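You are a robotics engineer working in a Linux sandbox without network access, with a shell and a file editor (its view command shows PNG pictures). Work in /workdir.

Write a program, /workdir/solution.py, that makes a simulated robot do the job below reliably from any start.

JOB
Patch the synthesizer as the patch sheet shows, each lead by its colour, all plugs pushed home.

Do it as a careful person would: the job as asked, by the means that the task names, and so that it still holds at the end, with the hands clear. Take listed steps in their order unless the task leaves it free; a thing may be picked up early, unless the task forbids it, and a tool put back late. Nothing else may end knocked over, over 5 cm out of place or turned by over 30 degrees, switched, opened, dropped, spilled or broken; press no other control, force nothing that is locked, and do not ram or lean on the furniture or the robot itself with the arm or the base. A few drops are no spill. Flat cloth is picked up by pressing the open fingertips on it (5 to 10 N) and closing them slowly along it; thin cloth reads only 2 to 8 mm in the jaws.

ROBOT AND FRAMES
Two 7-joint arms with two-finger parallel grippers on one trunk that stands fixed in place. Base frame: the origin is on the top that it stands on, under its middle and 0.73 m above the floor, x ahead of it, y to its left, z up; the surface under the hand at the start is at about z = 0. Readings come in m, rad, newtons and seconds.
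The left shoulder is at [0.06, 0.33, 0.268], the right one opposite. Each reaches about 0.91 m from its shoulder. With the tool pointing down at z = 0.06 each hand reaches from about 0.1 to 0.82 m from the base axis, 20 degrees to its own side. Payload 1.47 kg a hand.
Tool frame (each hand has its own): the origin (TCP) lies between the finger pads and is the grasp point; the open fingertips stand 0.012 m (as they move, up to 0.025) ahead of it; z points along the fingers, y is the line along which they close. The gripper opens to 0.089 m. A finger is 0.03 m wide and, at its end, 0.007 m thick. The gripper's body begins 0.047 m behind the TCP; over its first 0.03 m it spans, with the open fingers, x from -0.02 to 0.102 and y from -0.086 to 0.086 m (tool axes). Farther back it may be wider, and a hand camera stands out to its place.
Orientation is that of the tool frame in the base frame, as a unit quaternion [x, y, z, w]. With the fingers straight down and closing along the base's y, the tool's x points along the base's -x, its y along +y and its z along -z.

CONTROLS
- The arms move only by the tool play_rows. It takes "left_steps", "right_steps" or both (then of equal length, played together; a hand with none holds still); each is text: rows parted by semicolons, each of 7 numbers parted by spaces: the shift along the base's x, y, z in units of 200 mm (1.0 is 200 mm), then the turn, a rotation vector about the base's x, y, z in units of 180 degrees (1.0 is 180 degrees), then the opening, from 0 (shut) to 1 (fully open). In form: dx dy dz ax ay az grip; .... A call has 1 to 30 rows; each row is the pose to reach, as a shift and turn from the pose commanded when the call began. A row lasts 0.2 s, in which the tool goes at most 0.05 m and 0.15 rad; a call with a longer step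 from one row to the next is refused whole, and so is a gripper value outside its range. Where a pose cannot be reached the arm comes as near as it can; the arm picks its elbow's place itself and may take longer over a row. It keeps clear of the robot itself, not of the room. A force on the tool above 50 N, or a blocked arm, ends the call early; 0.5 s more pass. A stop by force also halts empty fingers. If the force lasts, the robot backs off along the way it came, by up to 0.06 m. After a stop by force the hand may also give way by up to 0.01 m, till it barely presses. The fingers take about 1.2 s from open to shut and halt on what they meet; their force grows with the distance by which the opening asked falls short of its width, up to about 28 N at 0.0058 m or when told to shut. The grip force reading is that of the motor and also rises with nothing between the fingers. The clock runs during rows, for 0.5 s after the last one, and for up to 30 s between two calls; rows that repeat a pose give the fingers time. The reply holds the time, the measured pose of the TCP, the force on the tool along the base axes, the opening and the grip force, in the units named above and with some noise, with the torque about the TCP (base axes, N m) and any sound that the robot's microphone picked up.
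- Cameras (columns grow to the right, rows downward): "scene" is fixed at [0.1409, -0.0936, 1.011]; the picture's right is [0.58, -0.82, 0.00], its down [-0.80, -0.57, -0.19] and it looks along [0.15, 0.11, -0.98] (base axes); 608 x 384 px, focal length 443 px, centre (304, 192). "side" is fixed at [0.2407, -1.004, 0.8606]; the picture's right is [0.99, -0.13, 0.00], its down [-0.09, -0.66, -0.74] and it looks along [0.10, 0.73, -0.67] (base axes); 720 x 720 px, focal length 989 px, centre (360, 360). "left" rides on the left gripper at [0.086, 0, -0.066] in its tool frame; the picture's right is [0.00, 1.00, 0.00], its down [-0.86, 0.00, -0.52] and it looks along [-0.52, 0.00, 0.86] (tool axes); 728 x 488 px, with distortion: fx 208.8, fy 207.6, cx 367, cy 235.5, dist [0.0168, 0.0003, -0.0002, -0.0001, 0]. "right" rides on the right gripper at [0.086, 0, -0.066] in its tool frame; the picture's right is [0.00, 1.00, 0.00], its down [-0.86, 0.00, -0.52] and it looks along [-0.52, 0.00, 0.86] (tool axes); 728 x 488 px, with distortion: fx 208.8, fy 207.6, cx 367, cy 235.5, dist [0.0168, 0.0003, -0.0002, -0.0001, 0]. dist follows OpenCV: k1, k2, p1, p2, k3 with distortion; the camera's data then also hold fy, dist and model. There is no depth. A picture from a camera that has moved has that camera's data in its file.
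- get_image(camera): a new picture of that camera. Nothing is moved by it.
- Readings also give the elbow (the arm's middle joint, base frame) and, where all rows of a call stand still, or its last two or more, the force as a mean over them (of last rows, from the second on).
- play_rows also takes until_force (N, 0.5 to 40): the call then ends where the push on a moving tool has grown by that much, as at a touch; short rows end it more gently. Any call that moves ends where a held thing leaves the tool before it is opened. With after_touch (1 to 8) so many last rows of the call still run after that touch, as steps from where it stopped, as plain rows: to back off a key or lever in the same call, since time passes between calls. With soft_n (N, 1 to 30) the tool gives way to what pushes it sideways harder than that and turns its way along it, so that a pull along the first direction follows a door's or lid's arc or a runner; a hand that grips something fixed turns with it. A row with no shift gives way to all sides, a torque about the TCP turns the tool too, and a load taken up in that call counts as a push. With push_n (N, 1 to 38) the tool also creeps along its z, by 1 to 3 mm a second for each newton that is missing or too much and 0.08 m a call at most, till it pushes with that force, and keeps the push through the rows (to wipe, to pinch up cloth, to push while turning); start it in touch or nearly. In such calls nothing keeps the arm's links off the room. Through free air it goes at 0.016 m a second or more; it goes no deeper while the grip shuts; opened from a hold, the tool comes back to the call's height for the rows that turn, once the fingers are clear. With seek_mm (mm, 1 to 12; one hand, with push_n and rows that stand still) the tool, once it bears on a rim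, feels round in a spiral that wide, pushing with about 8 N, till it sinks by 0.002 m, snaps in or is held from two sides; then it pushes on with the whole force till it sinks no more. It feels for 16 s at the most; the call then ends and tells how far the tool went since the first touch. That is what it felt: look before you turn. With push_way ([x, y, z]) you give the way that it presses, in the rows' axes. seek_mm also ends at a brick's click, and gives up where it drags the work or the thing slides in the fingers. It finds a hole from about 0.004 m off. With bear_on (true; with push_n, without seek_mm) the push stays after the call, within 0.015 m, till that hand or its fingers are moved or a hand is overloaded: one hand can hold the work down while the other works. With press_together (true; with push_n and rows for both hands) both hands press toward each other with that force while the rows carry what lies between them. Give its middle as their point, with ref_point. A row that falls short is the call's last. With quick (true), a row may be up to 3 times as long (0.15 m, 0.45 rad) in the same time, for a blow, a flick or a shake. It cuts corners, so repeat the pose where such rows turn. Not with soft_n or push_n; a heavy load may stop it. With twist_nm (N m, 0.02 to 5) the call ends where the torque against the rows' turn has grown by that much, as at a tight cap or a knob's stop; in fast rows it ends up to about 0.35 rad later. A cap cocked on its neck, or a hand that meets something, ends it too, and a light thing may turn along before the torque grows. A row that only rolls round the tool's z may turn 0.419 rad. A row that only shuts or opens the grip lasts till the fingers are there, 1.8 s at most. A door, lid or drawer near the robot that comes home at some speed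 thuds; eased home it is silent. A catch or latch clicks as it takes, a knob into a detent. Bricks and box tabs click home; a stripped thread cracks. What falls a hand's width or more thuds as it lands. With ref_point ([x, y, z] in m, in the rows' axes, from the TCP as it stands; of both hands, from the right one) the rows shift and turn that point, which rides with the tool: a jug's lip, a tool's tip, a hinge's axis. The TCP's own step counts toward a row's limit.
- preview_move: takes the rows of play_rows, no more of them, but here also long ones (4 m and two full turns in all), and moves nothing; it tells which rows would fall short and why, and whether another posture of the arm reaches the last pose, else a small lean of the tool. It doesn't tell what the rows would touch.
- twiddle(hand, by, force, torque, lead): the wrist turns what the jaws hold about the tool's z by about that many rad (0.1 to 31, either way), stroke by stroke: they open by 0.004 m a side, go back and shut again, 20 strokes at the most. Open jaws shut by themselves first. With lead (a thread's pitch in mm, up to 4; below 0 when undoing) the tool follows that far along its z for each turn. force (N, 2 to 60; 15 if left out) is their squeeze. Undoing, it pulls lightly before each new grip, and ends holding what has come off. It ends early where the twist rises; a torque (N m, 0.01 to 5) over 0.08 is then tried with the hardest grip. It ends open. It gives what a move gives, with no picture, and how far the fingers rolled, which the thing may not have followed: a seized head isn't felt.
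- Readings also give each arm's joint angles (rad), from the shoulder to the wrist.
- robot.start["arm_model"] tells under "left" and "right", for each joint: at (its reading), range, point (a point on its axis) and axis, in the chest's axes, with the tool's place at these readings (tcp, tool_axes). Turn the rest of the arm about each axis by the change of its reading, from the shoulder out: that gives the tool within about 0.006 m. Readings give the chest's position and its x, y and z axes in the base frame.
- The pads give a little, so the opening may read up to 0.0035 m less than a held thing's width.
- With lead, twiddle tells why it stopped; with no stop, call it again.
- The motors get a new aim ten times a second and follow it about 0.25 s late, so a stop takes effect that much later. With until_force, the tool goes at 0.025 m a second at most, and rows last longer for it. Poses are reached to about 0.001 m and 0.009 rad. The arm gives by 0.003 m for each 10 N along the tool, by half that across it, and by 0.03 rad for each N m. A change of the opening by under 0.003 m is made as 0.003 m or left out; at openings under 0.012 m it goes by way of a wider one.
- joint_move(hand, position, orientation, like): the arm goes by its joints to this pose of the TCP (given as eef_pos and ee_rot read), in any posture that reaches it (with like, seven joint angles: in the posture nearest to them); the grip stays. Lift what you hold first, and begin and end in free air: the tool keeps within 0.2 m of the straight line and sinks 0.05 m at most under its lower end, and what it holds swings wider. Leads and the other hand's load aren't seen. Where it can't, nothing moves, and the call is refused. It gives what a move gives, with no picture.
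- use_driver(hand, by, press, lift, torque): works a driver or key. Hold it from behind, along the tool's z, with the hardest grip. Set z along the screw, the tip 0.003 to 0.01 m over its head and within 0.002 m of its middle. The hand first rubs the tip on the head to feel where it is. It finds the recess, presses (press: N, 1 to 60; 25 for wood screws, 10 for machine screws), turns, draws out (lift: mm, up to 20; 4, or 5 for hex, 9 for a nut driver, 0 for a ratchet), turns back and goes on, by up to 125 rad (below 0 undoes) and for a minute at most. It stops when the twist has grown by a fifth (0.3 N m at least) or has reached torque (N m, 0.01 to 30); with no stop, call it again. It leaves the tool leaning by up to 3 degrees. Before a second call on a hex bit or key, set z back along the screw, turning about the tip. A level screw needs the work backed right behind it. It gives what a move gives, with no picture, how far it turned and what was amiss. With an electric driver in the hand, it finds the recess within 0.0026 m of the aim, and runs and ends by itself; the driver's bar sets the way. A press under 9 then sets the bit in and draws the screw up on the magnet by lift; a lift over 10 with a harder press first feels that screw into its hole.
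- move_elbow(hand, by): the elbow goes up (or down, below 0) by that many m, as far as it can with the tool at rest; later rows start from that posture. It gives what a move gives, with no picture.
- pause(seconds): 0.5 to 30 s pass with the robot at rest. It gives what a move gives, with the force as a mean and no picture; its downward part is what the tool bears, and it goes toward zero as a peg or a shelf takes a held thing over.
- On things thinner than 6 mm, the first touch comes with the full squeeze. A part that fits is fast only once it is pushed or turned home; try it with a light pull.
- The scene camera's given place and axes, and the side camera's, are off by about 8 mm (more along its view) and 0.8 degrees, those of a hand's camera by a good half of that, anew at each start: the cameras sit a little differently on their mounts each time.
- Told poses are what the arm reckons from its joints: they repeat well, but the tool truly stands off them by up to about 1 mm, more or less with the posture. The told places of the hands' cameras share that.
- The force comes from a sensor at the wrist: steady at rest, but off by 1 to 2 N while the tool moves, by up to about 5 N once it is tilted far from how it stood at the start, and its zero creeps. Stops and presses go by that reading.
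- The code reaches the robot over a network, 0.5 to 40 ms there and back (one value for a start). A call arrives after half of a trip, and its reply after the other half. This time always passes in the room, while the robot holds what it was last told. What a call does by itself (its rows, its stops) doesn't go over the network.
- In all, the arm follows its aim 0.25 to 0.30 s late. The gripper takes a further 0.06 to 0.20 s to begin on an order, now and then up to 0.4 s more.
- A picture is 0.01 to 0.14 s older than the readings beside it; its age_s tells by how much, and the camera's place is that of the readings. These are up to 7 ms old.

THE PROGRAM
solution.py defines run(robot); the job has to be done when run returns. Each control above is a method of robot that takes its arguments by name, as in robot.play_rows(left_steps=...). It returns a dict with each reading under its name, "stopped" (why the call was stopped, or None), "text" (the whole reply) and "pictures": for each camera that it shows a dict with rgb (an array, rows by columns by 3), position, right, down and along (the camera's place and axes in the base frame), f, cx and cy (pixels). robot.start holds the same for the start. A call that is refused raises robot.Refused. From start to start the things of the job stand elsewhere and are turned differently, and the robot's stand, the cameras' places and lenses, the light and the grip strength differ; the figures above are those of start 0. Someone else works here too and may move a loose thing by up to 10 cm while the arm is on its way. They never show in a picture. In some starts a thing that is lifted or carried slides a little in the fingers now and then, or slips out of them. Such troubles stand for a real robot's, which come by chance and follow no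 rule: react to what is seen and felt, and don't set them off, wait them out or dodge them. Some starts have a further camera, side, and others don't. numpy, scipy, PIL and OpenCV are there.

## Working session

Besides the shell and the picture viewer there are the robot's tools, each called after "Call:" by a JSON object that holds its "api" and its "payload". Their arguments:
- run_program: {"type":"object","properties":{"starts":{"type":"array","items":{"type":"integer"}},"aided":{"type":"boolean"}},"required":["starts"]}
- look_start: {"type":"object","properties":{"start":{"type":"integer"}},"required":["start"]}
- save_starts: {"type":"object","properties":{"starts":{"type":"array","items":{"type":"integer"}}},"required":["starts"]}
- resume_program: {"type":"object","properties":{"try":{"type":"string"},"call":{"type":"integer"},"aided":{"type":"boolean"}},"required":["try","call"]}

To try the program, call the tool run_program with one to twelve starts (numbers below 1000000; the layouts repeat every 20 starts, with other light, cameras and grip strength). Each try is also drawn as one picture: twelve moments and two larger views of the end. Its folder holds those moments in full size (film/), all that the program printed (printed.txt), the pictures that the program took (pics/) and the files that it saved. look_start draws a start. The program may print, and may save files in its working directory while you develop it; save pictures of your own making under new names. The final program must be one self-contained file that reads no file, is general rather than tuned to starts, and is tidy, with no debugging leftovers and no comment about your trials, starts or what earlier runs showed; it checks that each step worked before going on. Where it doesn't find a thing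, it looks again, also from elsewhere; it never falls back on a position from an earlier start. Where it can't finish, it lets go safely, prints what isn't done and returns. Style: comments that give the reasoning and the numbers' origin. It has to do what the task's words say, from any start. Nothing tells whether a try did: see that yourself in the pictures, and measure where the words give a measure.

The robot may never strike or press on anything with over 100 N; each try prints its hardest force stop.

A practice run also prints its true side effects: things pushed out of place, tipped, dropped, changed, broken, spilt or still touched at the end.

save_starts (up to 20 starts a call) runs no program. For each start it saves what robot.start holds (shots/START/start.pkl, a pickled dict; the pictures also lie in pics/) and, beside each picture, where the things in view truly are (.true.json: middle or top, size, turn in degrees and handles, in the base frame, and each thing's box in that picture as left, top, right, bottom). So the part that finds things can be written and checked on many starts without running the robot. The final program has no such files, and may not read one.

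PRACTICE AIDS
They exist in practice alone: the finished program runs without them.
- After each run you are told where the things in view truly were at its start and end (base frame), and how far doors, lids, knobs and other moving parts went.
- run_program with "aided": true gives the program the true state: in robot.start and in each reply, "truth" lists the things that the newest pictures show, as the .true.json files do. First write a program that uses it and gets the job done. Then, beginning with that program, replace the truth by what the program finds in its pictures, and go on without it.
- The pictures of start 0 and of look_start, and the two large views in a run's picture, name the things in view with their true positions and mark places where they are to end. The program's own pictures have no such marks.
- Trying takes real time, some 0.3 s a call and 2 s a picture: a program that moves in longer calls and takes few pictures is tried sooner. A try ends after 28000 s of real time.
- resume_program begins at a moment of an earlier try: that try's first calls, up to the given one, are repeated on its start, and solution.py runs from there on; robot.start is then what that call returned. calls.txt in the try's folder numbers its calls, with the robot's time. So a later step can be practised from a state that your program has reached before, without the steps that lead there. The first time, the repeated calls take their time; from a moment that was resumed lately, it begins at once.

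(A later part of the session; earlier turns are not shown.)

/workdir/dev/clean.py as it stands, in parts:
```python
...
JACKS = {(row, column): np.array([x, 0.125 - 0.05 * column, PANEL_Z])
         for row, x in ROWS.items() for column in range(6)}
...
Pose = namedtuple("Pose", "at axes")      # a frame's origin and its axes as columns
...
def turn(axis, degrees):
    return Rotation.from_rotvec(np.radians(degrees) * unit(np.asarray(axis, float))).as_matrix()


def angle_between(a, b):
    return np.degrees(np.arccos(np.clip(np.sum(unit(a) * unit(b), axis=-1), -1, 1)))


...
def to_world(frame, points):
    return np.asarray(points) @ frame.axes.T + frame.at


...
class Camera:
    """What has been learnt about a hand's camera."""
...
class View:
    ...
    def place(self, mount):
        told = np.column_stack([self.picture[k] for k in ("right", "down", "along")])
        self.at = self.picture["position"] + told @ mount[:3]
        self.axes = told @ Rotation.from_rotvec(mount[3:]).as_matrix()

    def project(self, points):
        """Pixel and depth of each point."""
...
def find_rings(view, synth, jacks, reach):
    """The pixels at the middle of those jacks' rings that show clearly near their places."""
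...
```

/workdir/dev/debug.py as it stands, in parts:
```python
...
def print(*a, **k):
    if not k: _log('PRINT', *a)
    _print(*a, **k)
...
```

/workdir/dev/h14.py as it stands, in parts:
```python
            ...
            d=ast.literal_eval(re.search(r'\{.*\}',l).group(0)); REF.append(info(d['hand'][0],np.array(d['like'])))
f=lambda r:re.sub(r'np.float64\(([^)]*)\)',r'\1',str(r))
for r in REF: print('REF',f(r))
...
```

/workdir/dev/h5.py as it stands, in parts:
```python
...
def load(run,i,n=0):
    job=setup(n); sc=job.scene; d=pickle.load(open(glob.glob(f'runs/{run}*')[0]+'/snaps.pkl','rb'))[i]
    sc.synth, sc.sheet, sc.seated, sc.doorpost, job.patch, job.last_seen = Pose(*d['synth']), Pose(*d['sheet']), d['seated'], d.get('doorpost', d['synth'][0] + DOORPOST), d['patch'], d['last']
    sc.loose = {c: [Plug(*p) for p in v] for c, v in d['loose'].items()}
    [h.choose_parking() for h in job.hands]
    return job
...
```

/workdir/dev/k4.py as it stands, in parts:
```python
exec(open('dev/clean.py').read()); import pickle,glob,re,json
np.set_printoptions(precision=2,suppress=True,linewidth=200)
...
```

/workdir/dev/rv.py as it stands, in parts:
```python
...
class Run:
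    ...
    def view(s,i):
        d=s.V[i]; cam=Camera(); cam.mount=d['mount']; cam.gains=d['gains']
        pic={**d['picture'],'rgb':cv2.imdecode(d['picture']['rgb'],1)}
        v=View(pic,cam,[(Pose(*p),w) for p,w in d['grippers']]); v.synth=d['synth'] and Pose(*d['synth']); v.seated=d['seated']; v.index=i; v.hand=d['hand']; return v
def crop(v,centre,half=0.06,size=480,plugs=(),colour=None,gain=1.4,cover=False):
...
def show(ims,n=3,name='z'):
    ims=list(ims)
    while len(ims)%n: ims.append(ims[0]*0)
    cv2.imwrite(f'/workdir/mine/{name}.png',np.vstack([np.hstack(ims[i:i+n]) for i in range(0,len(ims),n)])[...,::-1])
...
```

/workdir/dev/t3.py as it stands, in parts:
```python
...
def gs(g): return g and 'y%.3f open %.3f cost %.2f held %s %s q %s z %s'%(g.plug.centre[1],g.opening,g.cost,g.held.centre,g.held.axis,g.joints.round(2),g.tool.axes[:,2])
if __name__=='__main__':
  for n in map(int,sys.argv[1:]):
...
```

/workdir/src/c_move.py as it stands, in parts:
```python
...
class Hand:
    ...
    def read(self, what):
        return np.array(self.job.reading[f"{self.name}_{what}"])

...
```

```bash
cd /workdir && grep -h -m1 "<- calibrate" runs/02[045]*/log.txt | sed 's/array//g;s/np.float64//;s/, dtype=float32//g' | cut -c20-260; sed -n '/^\[ *[0-9]*\] calibrate/,/<- calibrate/p' runs/025_start70/log.txt | cut -c1-170; cat > dev/k6.py <<'E'
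exec(open('dev/rv.py').read())
r=Run('025_start70')
ims=[]
for i in (110,111,112,113):
    v=r.view(i); c=to_world(v.synth,(-0.035,0,0.085)); ims.append(crop(v,c,0.17,800,gain=1.4))
show(ims,2)
E
python3 dev/k6.py
```

```text
te 21.5s (([0.3702, 0.0777, 0.    ]), (0.0015704421471863265), [(([ 0.0028, -0.0027,  0.0039, -0.0019,  0.0067, -0.0078]), ([0.8866, 1.0238, 1.1169])), (([-0.0001,  0.0008, -0.0019, -0.0035, -0.0009, -0.0033]), ([0.8968, 1.0044, 1.1244]))])
te 19.7s (([ 0.3684, -0.0806,  0.    ]), (0.0067323344297671875), [(([-0.0038,  0.0022, -0.0043,  0.0003,  0.005 , -0.0022]), ([0.9288, 1.0139, 1.0673])), (([-0.0024,  0.0002,  0.0101, -0.0034,  0.005 , -0.0022]), ([0.9606, 1.    , 1.0427]))
te 19.7s (([0.319 , 0.0279, 0.    ]), (0.005521991326165576), [(([-0.0012,  0.0002,  0.0045, -0.001 , -0.0006, -0.0142]), ([0.9093, 1.0059, 1.1036])), (([ 0.0044,  0.0004, -0.0013, -0.0039,  0.0106, -0.004 ]), ([0.8945, 1.0072, 1.1246]))])
te 20.3s (([0.3155, 0.0055, 0.    ]), (0.01655553832465024), [(([ 0.0022,  0.0023, -0.0011, -0.0029,  0.0015, -0.0016]), ([0.9   , 1.0141, 1.1077])), (([ 0.001 , -0.004 ,  0.0043, -0.0106,  0.0041, -0.0021]), ([0.9   , 1.0125, 1.1096]))])
te 15.8s (([ 0.3696, -0.0234,  0.    ]), (-0.003686080382562408), [(([-0.0012,  0.002 , -0.0038, -0.0007,  0.0046,  0.006 ]), ([0.9056, 1.0233, 1.0887])), (([ 0.0018, -0.0043, -0.0059, -0.0039,  0.0038, -0.0021]), ([0.8839, 1.0421, 1.1   ]))
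te 20.2s (([ 0.3691, -0.0805,  0.    ]), (0.006761899570704257), [(([ 0.0061, -0.0011, -0.0026, -0.0084, -0.0038,  0.0052]), ([0.9086, 1.0242, 1.0833])), (([ 0.0024,  0.0034, -0.    , -0.0015, -0.006 ,  0.0091]), ([0.9034, 1.0219, 1.0936]))]
te 16.2s (([ 0.367 , -0.0112,  0.    ]), (0.0033996864898828876), [(([ 0.0015,  0.0025,  0.0027,  0.0009, -0.0013, -0.0011]), ([0.9113, 1.0383, 1.0644])), (([ 0.0026, -0.003 , -0.0025,  0.0023, -0.0015,  0.0005]), ([0.8848, 1.0462, 1.0941]))
te 20.7s (([ 0.32 , -0.023,  0.   ]), (-0.0015407555989786542), [(([ 0.0017,  0.0002, -0.0059,  0.0029, -0.008 ,  0.0049]), ([0.8981, 1.0026, 1.1246])), (([ 0.0037,  0.0024, -0.0042,  0.0015,  0.0063, -0.0016]), ([0.8984, 1.0088, 1.1165]))])
te 18.2s (([0.3702, 0.0267, 0.    ]), (-0.005232301419358623), [(([ 0.003 ,  0.0038, -0.0007,  0.0003,  0.0112, -0.0025]), ([0.915 , 0.9963, 1.107 ])), (([ 0.008 , -0.0051,  0.0058, -0.0018,  0.0024,  0.0073]), ([0.8754, 1.0067, 1.1571]))])
te 17.2s (([0.3722, 0.0142, 0.    ]), (0.011075800315580048), [(([-0.0021,  0.0055, -0.0059, -0.0012, -0.0013,  0.0069]), ([0.9013, 1.006 , 1.1155])), (([ 0.0026,  0.0043,  0.0048, -0.0112,  0.0101, -0.0113]), ([0.9044, 1.003 , 1.1145]))])
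te 21.8s (([0.3198, 0.027 , 0.    ]), (-0.011777841917888002), [(([-0.0003, -0.0007,  0.0052, -0.0042, -0.0105,  0.0095]), ([0.8854, 1.0241, 1.1184])), (([ 0.0023,  0.0041, -0.0042,  0.0044, -0.0067,  0.0154]), ([0.9094, 1.0181, 1.0891]))])
te 15.2s (([ 0.3547, -0.0048,  0.    ]), (0.047142453474364174), [(([-0.0001, -0.0013,  0.0015,  0.0015,  0.0066, -0.0037]), ([0.9322, 1.0128, 1.064 ])), (([ 0.0019, -0.0032, -0.0006, -0.0086, -0.0037, -0.0009]), ([0.9028, 1.0317, 1.0833]))]
te 18.7s (([ 0.3704, -0.0232,  0.    ]), (0.00833804202058002), [(([ 0.    , -0.0024, -0.0043,  0.0007,  0.0033, -0.0062]), ([0.8841, 1.0295, 1.1142])), (([-0.0011, -0.0084,  0.0027, -0.0105,  0.0154,  0.005 ]), ([0.9077, 1.0269, 1.0816]))])
te 23.7s (([0.316 , 0.0056, 0.    ]), (0.0066179824776779386), [(([-0.0002, -0.0016, -0.0022, -0.0054, -0.0114,  0.0071]), ([0.9107, 1.0099, 1.0968])), (([ 0.0028, -0.0066, -0.001 , -0.0004, -0.    ,  0.0059]), ([0.9118, 1.    , 1.1071]))])
te 23.5s (([ 0.3197, -0.0238,  0.    ]), (-0.02301857317264782), [(([ 0.001 ,  0.0045,  0.0022, -0.0047, -0.0131,  0.0137]), ([0.8769, 1.0289, 1.1265])), (([-0.0013,  0.0029,  0.0089, -0.0087, -0.0118,  0.0067]), ([0.8919, 1.0206, 1.1124]))]
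te 18.5s (([0.3701, 0.0277, 0.    ]), (-0.0010014503635202947), [(([0.0008, 0.0026, 0.0024, 0.0032, 0.0008, 0.0019]), ([0.8972, 1.004 , 1.1244])), (([-0.0044, -0.0025,  0.011 , -0.0026,  0.0002, -0.0035]), ([0.8932, 1.    , 1.1358]))])
[   3] calibrate
[   4]     joint r #3 t6 [0.5434, -0.2815, 0.5219] q [ 0.22 -0.45 -0.09  1.98 -0.04  0.84 -2.32] dq0.02 F [1.5, 0.2, -0.6] w 0.0296  ['head pan, tilt: [-0.206, 1.103]']
[   5]     joint r #4 t7 [0.5601, -0.3299, 0.5727] q [-0.02 -0.45  0.02  1.95  0.02  0.7  -2.31] dq0.02 F [1.3, -0.1, -1.5] w 0.0296  ['head pan, tilt: [-0.206, 1.103]']
[   5]     joint l #5 t8 [0.3603, 0.124, 0.3375] q [ 0.57 -0.38  0.03  2.1   0.01  1.42 -2.55] dq0.01 F [0.0, 0.5, -0.1] w 0.0304  ['head pan, tilt: [-0.206, 1.103]']
[   6]     joint l #6 t9 [0.3169, -0.02, 0.225] q [ 0.89 -0.11  0.04  2.17  0.    1.09 -2.21] dq0.05 F [0.3, -0.3, 0.2] w 0.0304  ['head pan, tilt: [-0.206, 1.103]']
[   6]     view 2 left [ 0.23  -0.021  0.291]
[   7]     joint l #7 t11 [0.293, -0.0144, 0.2279] q [ 0.98 -0.13  0.04  2.17 -0.11  1.16 -1.35] dq0.03 F [0.0, 0.1, -0.2] w 0.0304  ['head pan, tilt: [-0.206, 1.103]']
[   8]     joint l #8 t12 [0.2842, -0.0104, 0.2303] q [ 0.97 -0.14  0.09  2.17 -0.14  1.2  -0.97] dq0.10 F [0.3, 0.1, 0.0] w 0.0304  ['head pan, tilt: [-0.206, 1.103]']
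[   9]     view 3 left [ 0.236 -0.095  0.281]
[   9]   SYNTH MOVED 3 [ 0.002  -0.0084  0.    ] -0.002712946699811112
[  10]     joint l #9 t14 [0.2535, -0.0202, 0.2359] q [ 1.8  -0.21 -0.49  2.23 -0.51  1.25 -1.  ] dq0.07 F [0.2, 0.0, -0.2] w 0.0304  ['head pan, tilt: [-0.206, 1.103]']
[  10]     joint l #10 t15 [0.2352, -0.0356, 0.223] q [ 2.27 -0.22 -0.83  2.25 -0.7   1.28 -1.02] dq0.08 F [0.4, -0.4, -0.6] w 0.0304  ['head pan, tilt: [-0.206, 1.103]']
[  11]     view 4 left [ 0.134 -0.074  0.237]
[  11]   SYNTH MOVED 4 [-0.001   0.0042  0.    ] 0.0034786655176166823
[  12]     joint l #11 t17 [0.2691, -0.0018, 0.1954] q [ 1.89 -0.14 -0.8   2.22 -0.21  1.19 -1.92] dq0.07 F [0.0, 0.1, 0.0] w 0.0304  ['head pan, tilt: [-0.206, 1.103]']
[  13]     joint l #12 t19 [0.3348, 0.0056, 0.2018] q [ 1.61 -0.09 -0.87  2.19  0.27  1.11 -2.8 ] dq0.03 F [-0.2, 0.2, 0.3] w 0.0304  ['head pan, tilt: [-0.206, 1.103]']
[  13]     joint l #13 t20 [0.3575, 0.0093, 0.2073] q [ 1.58 -0.08 -0.92  2.18  0.36  1.09 -2.98] dq0.02 F [-0.4, 0.1, 0.1] w 0.0304  ['head pan, tilt: [-0.206, 1.103]']
[  14]     view 5 left [0.295 0.055 0.284]
[  14]   SYNTH MOVED 5 [-0.0001  0.0039  0.    ] -0.0074149413109011394
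[  14]     joint l #14 t21 [0.3579, 0.0092, 0.2282] q [ 1.57 -0.11 -0.9   2.15  0.33  1.13 -2.93] dq0.00 F [-0.1, 0.1, 0.0] w 0.0304  ['head pan, tilt: [-0.206, 1.103]']
[  15]     joint l #15 t22 [0.3934, 0.0724, 0.1713] q [ 0.99 -0.02 -0.38  2.22  0.13  1.05 -2.66] dq0.09 F [-0.1, 0.1, 0.0] w 0.0304  ['head pan, tilt: [-0.206, 1.103]']
[  16]     joint l #16 t25 [0.5697, 0.2593, 0.4708] q [ 0.22 -0.35 -0.08  2.    0.02  0.78 -2.37] dq0.02 F [0.2, -0.8, -1.0] w 0.0304  ['head pan, tilt: [-0.206, 1.103]']
[  17]     joint l #17 t26 [0.5597, 0.3295, 0.5727] q [-0.01 -0.45  0.01  1.95  0.01  0.7  -2.31] dq0.01 F [0.3, -1.0, -1.3] w 0.0304  ['head pan, tilt: [-0.206, 1.103]']
[  18]     joint r #18 t28 [0.4066, -0.0492, 0.2896] q [ 0.67 -0.27  0.01  2.2   0.    1.   -2.27] dq0.01 F [0.4, -0.4, -0.2] w 0.0296  ['head pan, tilt: [-0.206, 1.103]'
[  18]     joint r #19 t29 [0.3176, -0.0213, 0.2256] q [ 0.87 -0.22  0.01  2.28  0.    1.08 -2.27] dq0.01 F [-0.2, -0.2, 0.1] w 0.0296  ['head pan, tilt: [-0.206, 1.103]'
[  19]     view 6 right [ 0.231 -0.021  0.292]
[  19]   SYNTH MOVED 6 [-0.0033 -0.0001  0.    ] -0.002628379380157385
[  20]     joint r #20 t32 [0.2928, -0.0256, 0.2277] q [ 0.93 -0.24  0.04  2.28 -0.1   1.16 -1.4 ] dq0.04 F [0.0, -0.1, 0.2] w 0.0296  ['head pan, tilt: [-0.206, 1.103]']
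[  20]     joint r #21 t33 [0.2836, -0.0294, 0.2297] q [ 0.98 -0.26  0.03  2.29 -0.16  1.19 -1.01] dq0.04 F [0.1, -0.2, -0.2] w 0.0296  ['head pan, tilt: [-0.206, 1.103]'
[  21]     view 7 right [0.235 0.055 0.28 ]
[  21]   SYNTH MOVED 7 [0.0069 0.0073 0.    ] -0.0001961568178819751
[  22]     joint r #22 t35 [0.253, -0.0265, 0.2466] q [ 1.76 -0.38 -0.46  2.34 -0.56  1.32 -0.96] dq0.07 F [0.5, -0.1, -0.3] w 0.0296  ['head pan, tilt: [-0.206, 1.103]']
[  23]     joint r #23 t36 [0.2352, -0.0043, 0.2237] q [ 2.32 -0.44 -0.83  2.37 -0.83  1.39 -0.93] dq0.09 F [1.2, 0.1, -0.3] w 0.0296  ['head pan, tilt: [-0.206, 1.103]']
[  23]     view 8 right [0.134 0.033 0.238]
[  23]   SYNTH MOVED 8 [-0.0064 -0.0043  0.    ] -0.0018160363562451827
[  24]     joint r #24 t38 [0.2604, -0.0381, 0.197] q [ 1.91 -0.31 -0.81  2.33 -0.34  1.25 -1.83] dq0.06 F [-0.1, -0.2, 0.0] w 0.0296  ['head pan, tilt: [-0.206, 1.103]']
[  25]     joint r #25 t40 [0.3226, -0.0436, 0.2006] q [ 1.66 -0.24 -0.92  2.28  0.09  1.13 -2.67] dq0.03 F [-0.5, -0.4, -0.3] w 0.0296  ['head pan, tilt: [-0.206, 1.103]
[  26]     joint r #26 t41 [0.3579, -0.049, 0.2072] q [ 1.47 -0.18 -0.87  2.26  0.27  1.09 -2.98] dq0.04 F [-0.9, -0.5, -0.2] w 0.0296  ['head pan, tilt: [-0.206, 1.103]'
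[  27]     view 9 right [ 0.296 -0.096  0.284]
[  27]   SYNTH MOVED 9 [-0.0001 -0.0072  0.    ] -0.006775894390903391
[  27]   <- calibrate 23.5s (array([ 0.3197, -0.0238,  0.    ]), np.float64(-0.02301857317264782), [(array([ 0.001 ,  0.0045,  0.0022, -0.0047, -0.0131,  0.0137]), array(
```

View /workdir/mine/z.png

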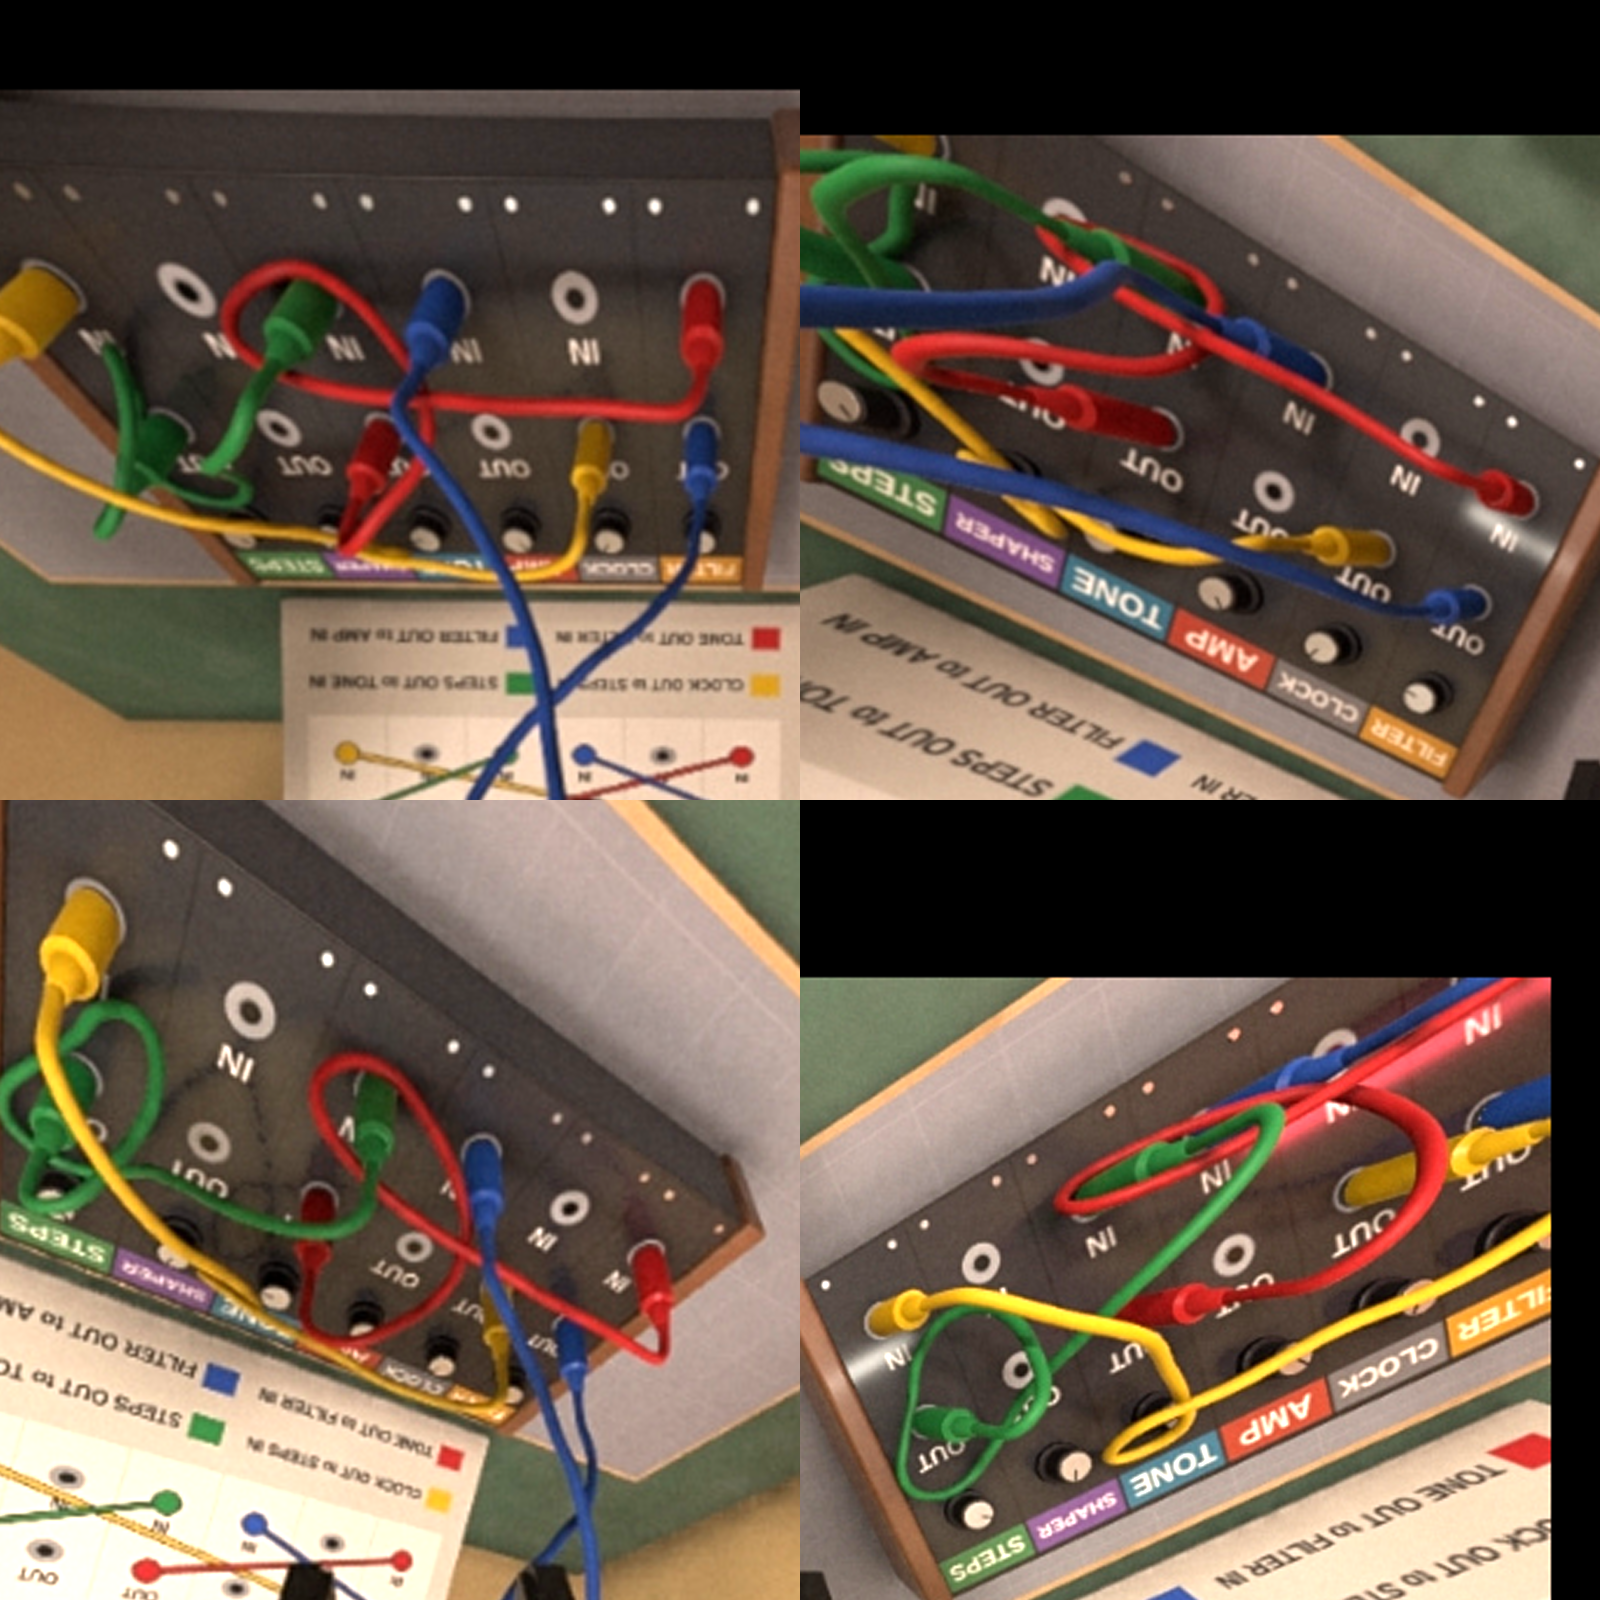

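```bash
cd /workdir && cat > dev/k7.py <<'E'
# collect ring sightings of all runs
exec(open('dev/rv.py').read())
import re
out={}
for d in sorted(glob.glob('runs/02[0145]_*')):
    name=d.split('/')[1]; r=Run(name); n=int(name.split('start')[1])%20
    T=json.load(open(f'shots/{n}/pics/000_scene.true.json'))['things']
    s=[t for t in T if t['name']=='desktop synthesizer'][0]; b=[t for t in T if t['name']=='synthesizer kit board'][0]
    true=Pose(np.array(s['centre'][:2]+[0]),turn(Z,s['yaw']+90))
    S=[]
    for i in range(min(len(r.V),75)):
        v=r.view(i); cal=r.V[min(12,len(r.V)-1)]
        free=[j for j in JACKS if j not in v.seated]
        sy=v.synth or true
        rings=find_rings(v,sy,[j for j in free if angle_between(v.at-to_world(sy,JACKS[j]),Z)<62],0.012 if i<11 else 0.006)
        pic={k:x for k,x in v.picture.items() if k!='rgb'}
        S.append((v.hand,pic,rings))
    out[name]=(tuple(true),S); print(name,s['yaw'],s['centre'],[len(x[2]) for x in S][:40],flush=True)
pickle.dump(out,open('dev/sight.pkl','wb'))
E
python3 dev/k7.py
```

```text
020_start12 -90.0 [0.369, 0.077, 0.045] [12, 12, 11, 10, 12, 10, 11, 9, 12, 10, 0, 2, 12, 5, 7, 8, 1, 11, 1, 0, 6, 0, 9, 1, 0, 1, 0, 5, 5, 7, 3, 0, 6, 0, 4, 8, 0, 1, 3, 2]
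020_start2 -90.0 [0.368, -0.081, 0.045] [11, 11, 11, 10, 12, 10, 11, 10, 12, 11, 0, 11, 6, 2, 12, 10, 0, 12, 0, 0, 0, 6, 9, 0, 8, 7, 0, 2, 4, 6, 2, 3, 0, 0, 2, 8, 1, 1, 1, 0]
020_start5 -90.0 [0.319, 0.027, 0.045] [12, 6, 11, 10, 12, 10, 11, 10, 12, 10, 0, 3, 2, 2, 12, 9, 0, 10, 7, 0, 8, 0, 8, 0, 9, 5, 0, 3, 1, 7, 2, 0, 0, 0, 4, 0, 7, 1, 0, 0]
020_start9 -89.0 [0.314, 0.006, 0.045] [12, 6, 12, 11, 12, 12, 12, 11, 12, 11, 0, 3, 1, 2, 12, 10, 0, 10, 0, 2, 12, 10, 0, 8, 0, 10, 0, 9, 5, 0, 6, 5, 9, 2, 0, 0, 0, 4, 0, 7]
021_start10 -90.0 [0.32, -0.023, 0.045] [10, 9, 11, 10, 12, 10, 11, 10, 12, 11, 0, 9, 1, 2, 12, 8, 3, 0, 0, 0, 8, 0, 10, 1, 11, 2, 0, 6, 5, 8, 2, 0, 0, 0, 7, 6, 7, 2, 0, 0]
021_start13 -90.0 [0.37, -0.023, 0.045] [10, 9, 11, 9, 12, 10, 10, 9, 12, 0, 9, 0, 2, 12, 8, 0, 10, 6, 0, 9, 11, 7, 0, 11, 6, 0, 4, 2, 7, 2, 1, 0, 0, 0, 0, 6, 2, 2, 0, 0]
021_start3 -90.0 [0.37, 0.034, 0.045] [10, 11, 11, 11, 12, 11, 10, 12, 10, 0, 3, 2, 2, 12, 8, 0, 10, 7, 0, 8, 11, 9, 0, 9, 5, 0, 6, 5, 6, 2, 0, 5, 0, 5, 1, 6, 2, 0, 4, 0]
021_start6 -90.0 [0.366, -0.012, 0.045] [10, 11, 11, 10, 12, 11, 11, 12, 0, 3, 4, 2, 12, 8, 0, 10, 2, 0, 11, 1, 9, 1, 11, 7, 0, 5, 4, 8, 2, 0, 9, 7, 6, 2, 0, 1, 3, 0, 0, 7]
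024_start40 -90.0 [0.37, -0.023, 0.045] [10, 10, 11, 10, 12, 10, 11, 10, 12, 0, 9, 0, 2, 12, 8, 0, 10, 2, 0, 9, 2, 7, 0, 11, 6, 0, 5, 4, 6, 2, 2, 0, 0, 1, 0, 6, 1, 3, 0, 0]
024_start42 -90.0 [0.368, -0.081, 0.045] [12, 11, 11, 10, 12, 10, 11, 11, 12, 10, 0, 8, 0, 2, 12, 10, 0, 10, 0, 0, 2, 6, 8, 1, 9, 8, 0, 5, 4, 8, 2, 3, 0, 0, 3, 0, 8, 2, 3, 0]
024_start46 -90.0 [0.366, -0.012, 0.045] [12, 10, 11, 9, 12, 10, 11, 9, 12, 0, 3, 2, 2, 12, 8, 0, 10, 8, 0, 11, 1, 7, 1, 11, 8, 0, 5, 4, 6, 2, 0, 0, 0, 3, 0, 6, 2, 0, 0, 0]
024_start50 -90.0 [0.32, -0.023, 0.045] [8, 12, 11, 10, 12, 10, 11, 10, 12, 10, 0, 4, 0, 2, 12, 8, 0, 10, 3, 0, 8, 0, 8, 1, 11, 8, 0, 6, 4, 5, 2, 0, 0, 0, 2, 4, 6, 1, 0, 0]
025_start61 -90.0 [0.369, 0.027, 0.045] [9, 10, 11, 9, 12, 10, 9, 12, 10, 0, 3, 1, 2, 12, 8, 0, 10, 5, 0, 8, 0, 7, 0, 8, 4, 0, 5, 4, 8, 2, 0, 0, 0, 1, 0, 6, 2, 0, 0, 0]
025_start64 -90.0 [0.371, 0.014, 0.045] [12, 10, 11, 9, 12, 11, 7, 12, 10, 0, 4, 2, 2, 12, 8, 0, 10, 0, 0, 9, 10, 8, 0, 9, 4, 0, 4, 3, 7, 2, 0, 0, 0, 7, 0, 0, 4, 0, 6, 1]
025_start65 -90.0 [0.319, 0.027, 0.045] [10, 9, 11, 9, 12, 10, 11, 9, 12, 10, 0, 3, 1, 8, 0, 8, 0, 8, 8, 0, 8, 0, 7, 0, 5, 6, 0, 6, 5, 5, 2, 0, 0, 0, 4, 0, 6, 2, 0, 0]
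025_start67 -87.0 [0.353, -0.005, 0.045] [12, 12, 11, 10, 12, 11, 11, 12, 0, 5, 0, 2, 12, 8, 0, 10, 7, 0, 10, 1, 8, 0, 11, 6, 0, 5, 4, 7, 2, 0, 0, 0, 2, 0, 6, 2, 0, 0, 0, 3]
025_start68 -90.0 [0.37, -0.023, 0.045] [12, 12, 11, 11, 12, 10, 12, 11, 12, 0, 11, 6, 1, 10, 9, 0, 8, 2, 0, 9, 0, 10, 0, 8, 0, 0, 5, 5, 9, 2, 0, 0, 0, 1, 5, 7, 2, 2, 0, 0]
025_start69 -89.0 [0.314, 0.006, 0.045] [11, 6, 11, 10, 12, 10, 11, 11, 12, 10, 0, 4, 0, 2, 12, 9, 0, 10, 0, 1, 8, 11, 9, 0, 11, 7, 0, 6, 5, 7, 2, 0, 0, 0, 8, 2, 0, 5, 0, 3]
025_start70 -90.0 [0.32, -0.023, 0.045] [10, 9, 11, 10, 12, 10, 11, 10, 12, 11, 0, 0, 0, 0, 0, 9, 0, 0, 0, 0, 9, 0, 10, 0, 11, 0, 0, 7, 5, 7, 0, 0, 0, 0, 7, 0, 0, 0, 0, 8]
025_start71 -90.0 [0.369, 0.027, 0.045] [10, 3, 11, 10, 12, 9, 10, 12, 10, 0, 3, 1, 2, 12, 9, 0, 9, 0, 0, 8, 11, 9, 0, 9, 2, 0, 5, 4, 8, 2, 0, 0, 0, 1, 0, 6, 1, 0, 0, 0]
```

```bash
cd /workdir && cat > dev/k8.py <<'E'
exec(open('dev/clean.py').read()); import pickle,json,sys
np.set_printoptions(precision=4,suppress=True,linewidth=220)
out=pickle.load(open('dev/sight.pkl','rb'))
def truth(n):
    T=json.load(open(f'shots/{n}/pics/000_scene.true.json'))['things']+json.load(open(f'shots/{n}/pics/000_side.true.json'))['things']
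    P=np.array([t['centre'] for t in T if 'plug' in t['name']]); s=[t for t in T if t['name']=='desktop synthesizer'][0]
    return Pose(np.array(s['centre'][:2]+[0]),turn(Z,-np.degrees(np.polyfit(P[:,1],P[:,0],1)[0])))
class V(View):
    def __init__(s,pic,cam): s.picture,s.camera=pic,cam; s.focal=np.array([pic['f'],pic['fy']]); s.middle=np.array([pic['cx'],pic['cy']]); s.place(cam.mount)
def fit(S,synth,sig=None,px=0.5,lens=0,ret=False):
    cams={'left':Camera(),'right':Camera()}; views=[(V(p,cams[h]),r,h=='right') for h,p,r in S if len(r)>2]
    ex=np.array([0.004]*3+[0.008]*3); n=len(views)
    pts=[np.array([JACKS[j] for j in r]) for _,r,_ in views]; pix=[np.array(list(r.values())) for _,r,_ in views]
    def frame(x): return Pose(synth.at+0.001*np.array([*x[:2],0]),turn(Z,x[2])@synth.axes)
    def res(x):
        f=frame(x); o=[]
        for k,(v,r,h) in enumerate(views):
            m=x[3+6*h:9+6*h]*ex
            if sig is not None: m=m+x[21+6*k:27+6*k]*np.repeat(sig,3)
            v.place(m); q=v.project(to_world(f,pts[k]))[0]
            if lens: l=x[15+3*h:18+3*h]*lens; q=v.middle+(q-v.middle)*(1+0.005*l[0])+l[1:]
            o.append((q-pix[k]).ravel()/px)
        return np.concatenate(o+[x[3:]])
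    r=least_squares(res,np.zeros(21+(6*n if sig is not None else 0)),loss='soft_l1')
    m=sum(2*len(p) for p in pts)
    return frame(r.x),np.sqrt(np.mean(r.fun[:m]**2))*px,r.x
if __name__=='__main__':
  R={}
  for name,(_,S) in out.items():
    T=truth(int(name.split('start')[1])%20); row=[]
    first=next(i for i in range(2,20) if len(S[i][2])==0)
    for key,sub,kw in (('now',S[2:first],{}),('+start',S[:first],{}),('nuis',S[:first],dict(sig=(0.0005,0.002),px=0.25)),('lens',S[:first],dict(lens=1)),('all',S[:40],{})):
        f,rms,x=fit(sub,T,**kw); e=[*(1000*(f.at-T.at)[:2]),1000*(f.axes[1,0]-T.axes[1,0]),rms]; R.setdefault(key,[]).append(e); row.append('%s %4.1f %4.1f %5.1f (%.2f)'%(key,*e))
    print(name,' | '.join(row),flush=True)
  for k,v in R.items(): print(k,np.mean(v,0),np.std(v,0))
E
time python3 dev/k8.py
```

```text
020_start12 now  1.2  0.7   1.5 (0.43) | +start  1.2  0.8   3.4 (0.39) | nuis  1.5  0.5  -0.1 (0.07) | lens  1.3  0.7   2.1 (0.37) | all  1.7  0.5   1.8 (0.47)
020_start2 now  0.4  0.4  -0.9 (0.34) | +start  0.3  0.4   0.3 (0.32) | nuis  0.6  0.7  -0.1 (0.08) | lens  0.4  0.4   1.0 (0.30) | all  0.5  0.6   0.2 (0.35)
020_start5 now  0.0  0.9   3.6 (0.62) | +start -0.1  0.8  -1.2 (0.58) | nuis  0.4  0.7  -2.4 (0.07) | lens -0.1  0.6  -2.2 (0.55) | all  0.3  0.4  -2.2 (0.51)
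020_start9 now  1.5 -0.5  -2.6 (0.26) | +start  1.5 -0.4  -0.4 (0.25) | nuis  1.6 -0.3  -1.6 (0.07) | lens  1.5 -0.5  -0.3 (0.24) | all  1.8 -0.3  -0.9 (0.29)
021_start10 now  1.0  0.2  -9.2 (0.42) | +start  1.0  0.3  -5.3 (0.39) | nuis  0.8  0.7  -1.8 (0.07) | lens  1.0  0.4  -3.3 (0.35) | all  0.5  1.0  -1.5 (0.39)
021_start13 now  0.3  1.3   0.8 (0.30) | +start  0.3  1.2  -1.6 (0.27) | nuis  0.3  1.0  -1.4 (0.06) | lens  0.3  1.2  -1.5 (0.26) | all  0.2  1.3  -3.1 (0.37)
021_start3 now  1.0 -0.2  -0.6 (0.27) | +start  0.9 -0.1  -0.3 (0.24) | nuis  1.1  0.1  -0.7 (0.07) | lens  1.0 -0.2  -0.0 (0.23) | all  0.9  0.2  -0.9 (0.37)
021_start6 now  0.8  0.8  -1.4 (0.28) | +start  0.7  0.9  -0.2 (0.26) | nuis  1.1  1.1   0.4 (0.06) | lens  0.8  0.9   0.5 (0.24) | all  0.2  0.6  -0.5 (0.39)
024_start40 now -0.4 -0.4  -5.5 (0.24) | +start -0.3 -0.2  -1.8 (0.23) | nuis -0.1 -0.3  -3.4 (0.07) | lens -0.4 -0.3  -2.1 (0.22) | all  0.4 -0.1  -2.4 (0.30)
024_start42 now  1.1  0.5  -0.5 (0.35) | +start  1.1  0.5  -2.0 (0.31) | nuis  1.1  0.8   1.7 (0.05) | lens  1.0  0.5  -0.3 (0.29) | all  1.0  0.6  -0.0 (0.38)
024_start46 now  1.0  0.8  -3.7 (0.25) | +start  1.0  0.8  -2.9 (0.22) | nuis  1.2  0.8  -1.0 (0.05) | lens  1.0  0.8  -2.1 (0.20) | all  0.5  0.5  -0.2 (0.26)
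024_start50 now -0.0 -0.0  -3.4 (0.29) | +start  0.1 -0.0  -3.8 (0.27) | nuis  0.0  0.0  -3.7 (0.07) | lens -0.0 -0.0  -2.7 (0.26) | all  0.1 -0.2  -3.2 (0.29)
025_start61 now  1.2 -0.3  -7.1 (0.38) | +start  1.2 -0.1  -2.4 (0.34) | nuis  1.3  0.0  -2.1 (0.05) | lens  1.2 -0.1  -2.4 (0.34) | all  1.3  0.3  -1.6 (0.41)
025_start64 now  1.2  0.3   7.1 (0.31) | +start  1.3 -0.0   0.8 (0.30) | nuis  0.9 -0.1  -0.2 (0.06) | lens  1.3 -0.1   0.3 (0.26) | all  1.5 -0.3   1.9 (0.47)
025_start65 now  0.8  0.0 -13.4 (0.46) | +start  0.6  0.1  -9.1 (0.46) | nuis  1.1  0.4  -3.4 (0.07) | lens  0.7  0.2  -6.9 (0.40) | all  0.5 -0.3  -2.7 (0.63)
025_start67 now  1.7  0.2  -1.5 (0.37) | +start  1.7  0.3   0.6 (0.34) | nuis  1.4 -0.2  -0.8 (0.06) | lens  1.7  0.2   0.2 (0.33) | all  2.1  0.4   0.2 (0.45)
025_start68 now  0.4 -0.3   6.4 (0.50) | +start  0.6 -0.3   3.0 (0.48) | nuis  0.7 -0.5  -1.0 (0.07) | lens  0.5 -0.4   1.7 (0.46) | all  1.6 -0.3  -1.7 (0.49)
025_start69 now  2.0 -0.4 -12.5 (0.34) | +start  2.1 -0.1  -4.1 (0.33) | nuis  1.8 -0.5  -3.8 (0.06) | lens  2.2 -0.1  -4.1 (0.33) | all  2.4 -0.1  -2.5 (0.58)
025_start70 now -0.3 -0.8 -24.8 (0.66) | +start -0.2  0.0  -6.8 (0.63) | nuis  0.0 -0.1  -5.0 (0.07) | lens -0.1  0.0  -6.1 (0.63) | all  0.8  0.2  -5.6 (0.67)
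025_start71 now  1.2  0.8  -1.3 (0.49) | +start  1.1  0.9   1.1 (0.49) | nuis  1.2  0.9   1.0 (0.07) | lens  1.0  1.0   0.5 (0.46) | all  1.3  0.3   1.3 (0.48)
now [ 0.8066  0.204  -3.4521  0.3775] [0.6342 0.5512 7.1539 0.1168]
+start [ 0.7989  0.2784 -1.6257  0.3549] [0.6297 0.4637 3.0315 0.1138]
nuis [ 0.9056  0.2881 -1.4788  0.0649] [0.5304 0.5192 1.699  0.0077]
lens [ 0.8089  0.2591 -1.3918  0.3348] [0.637  0.4784 2.3679 0.1121]
all [ 0.9867  0.2693 -1.1754  0.4268] [0.6737 0.4291 1.8115 0.1093]
real	0m25.998s
user	0m38.738s
sys	0m0.058s
```

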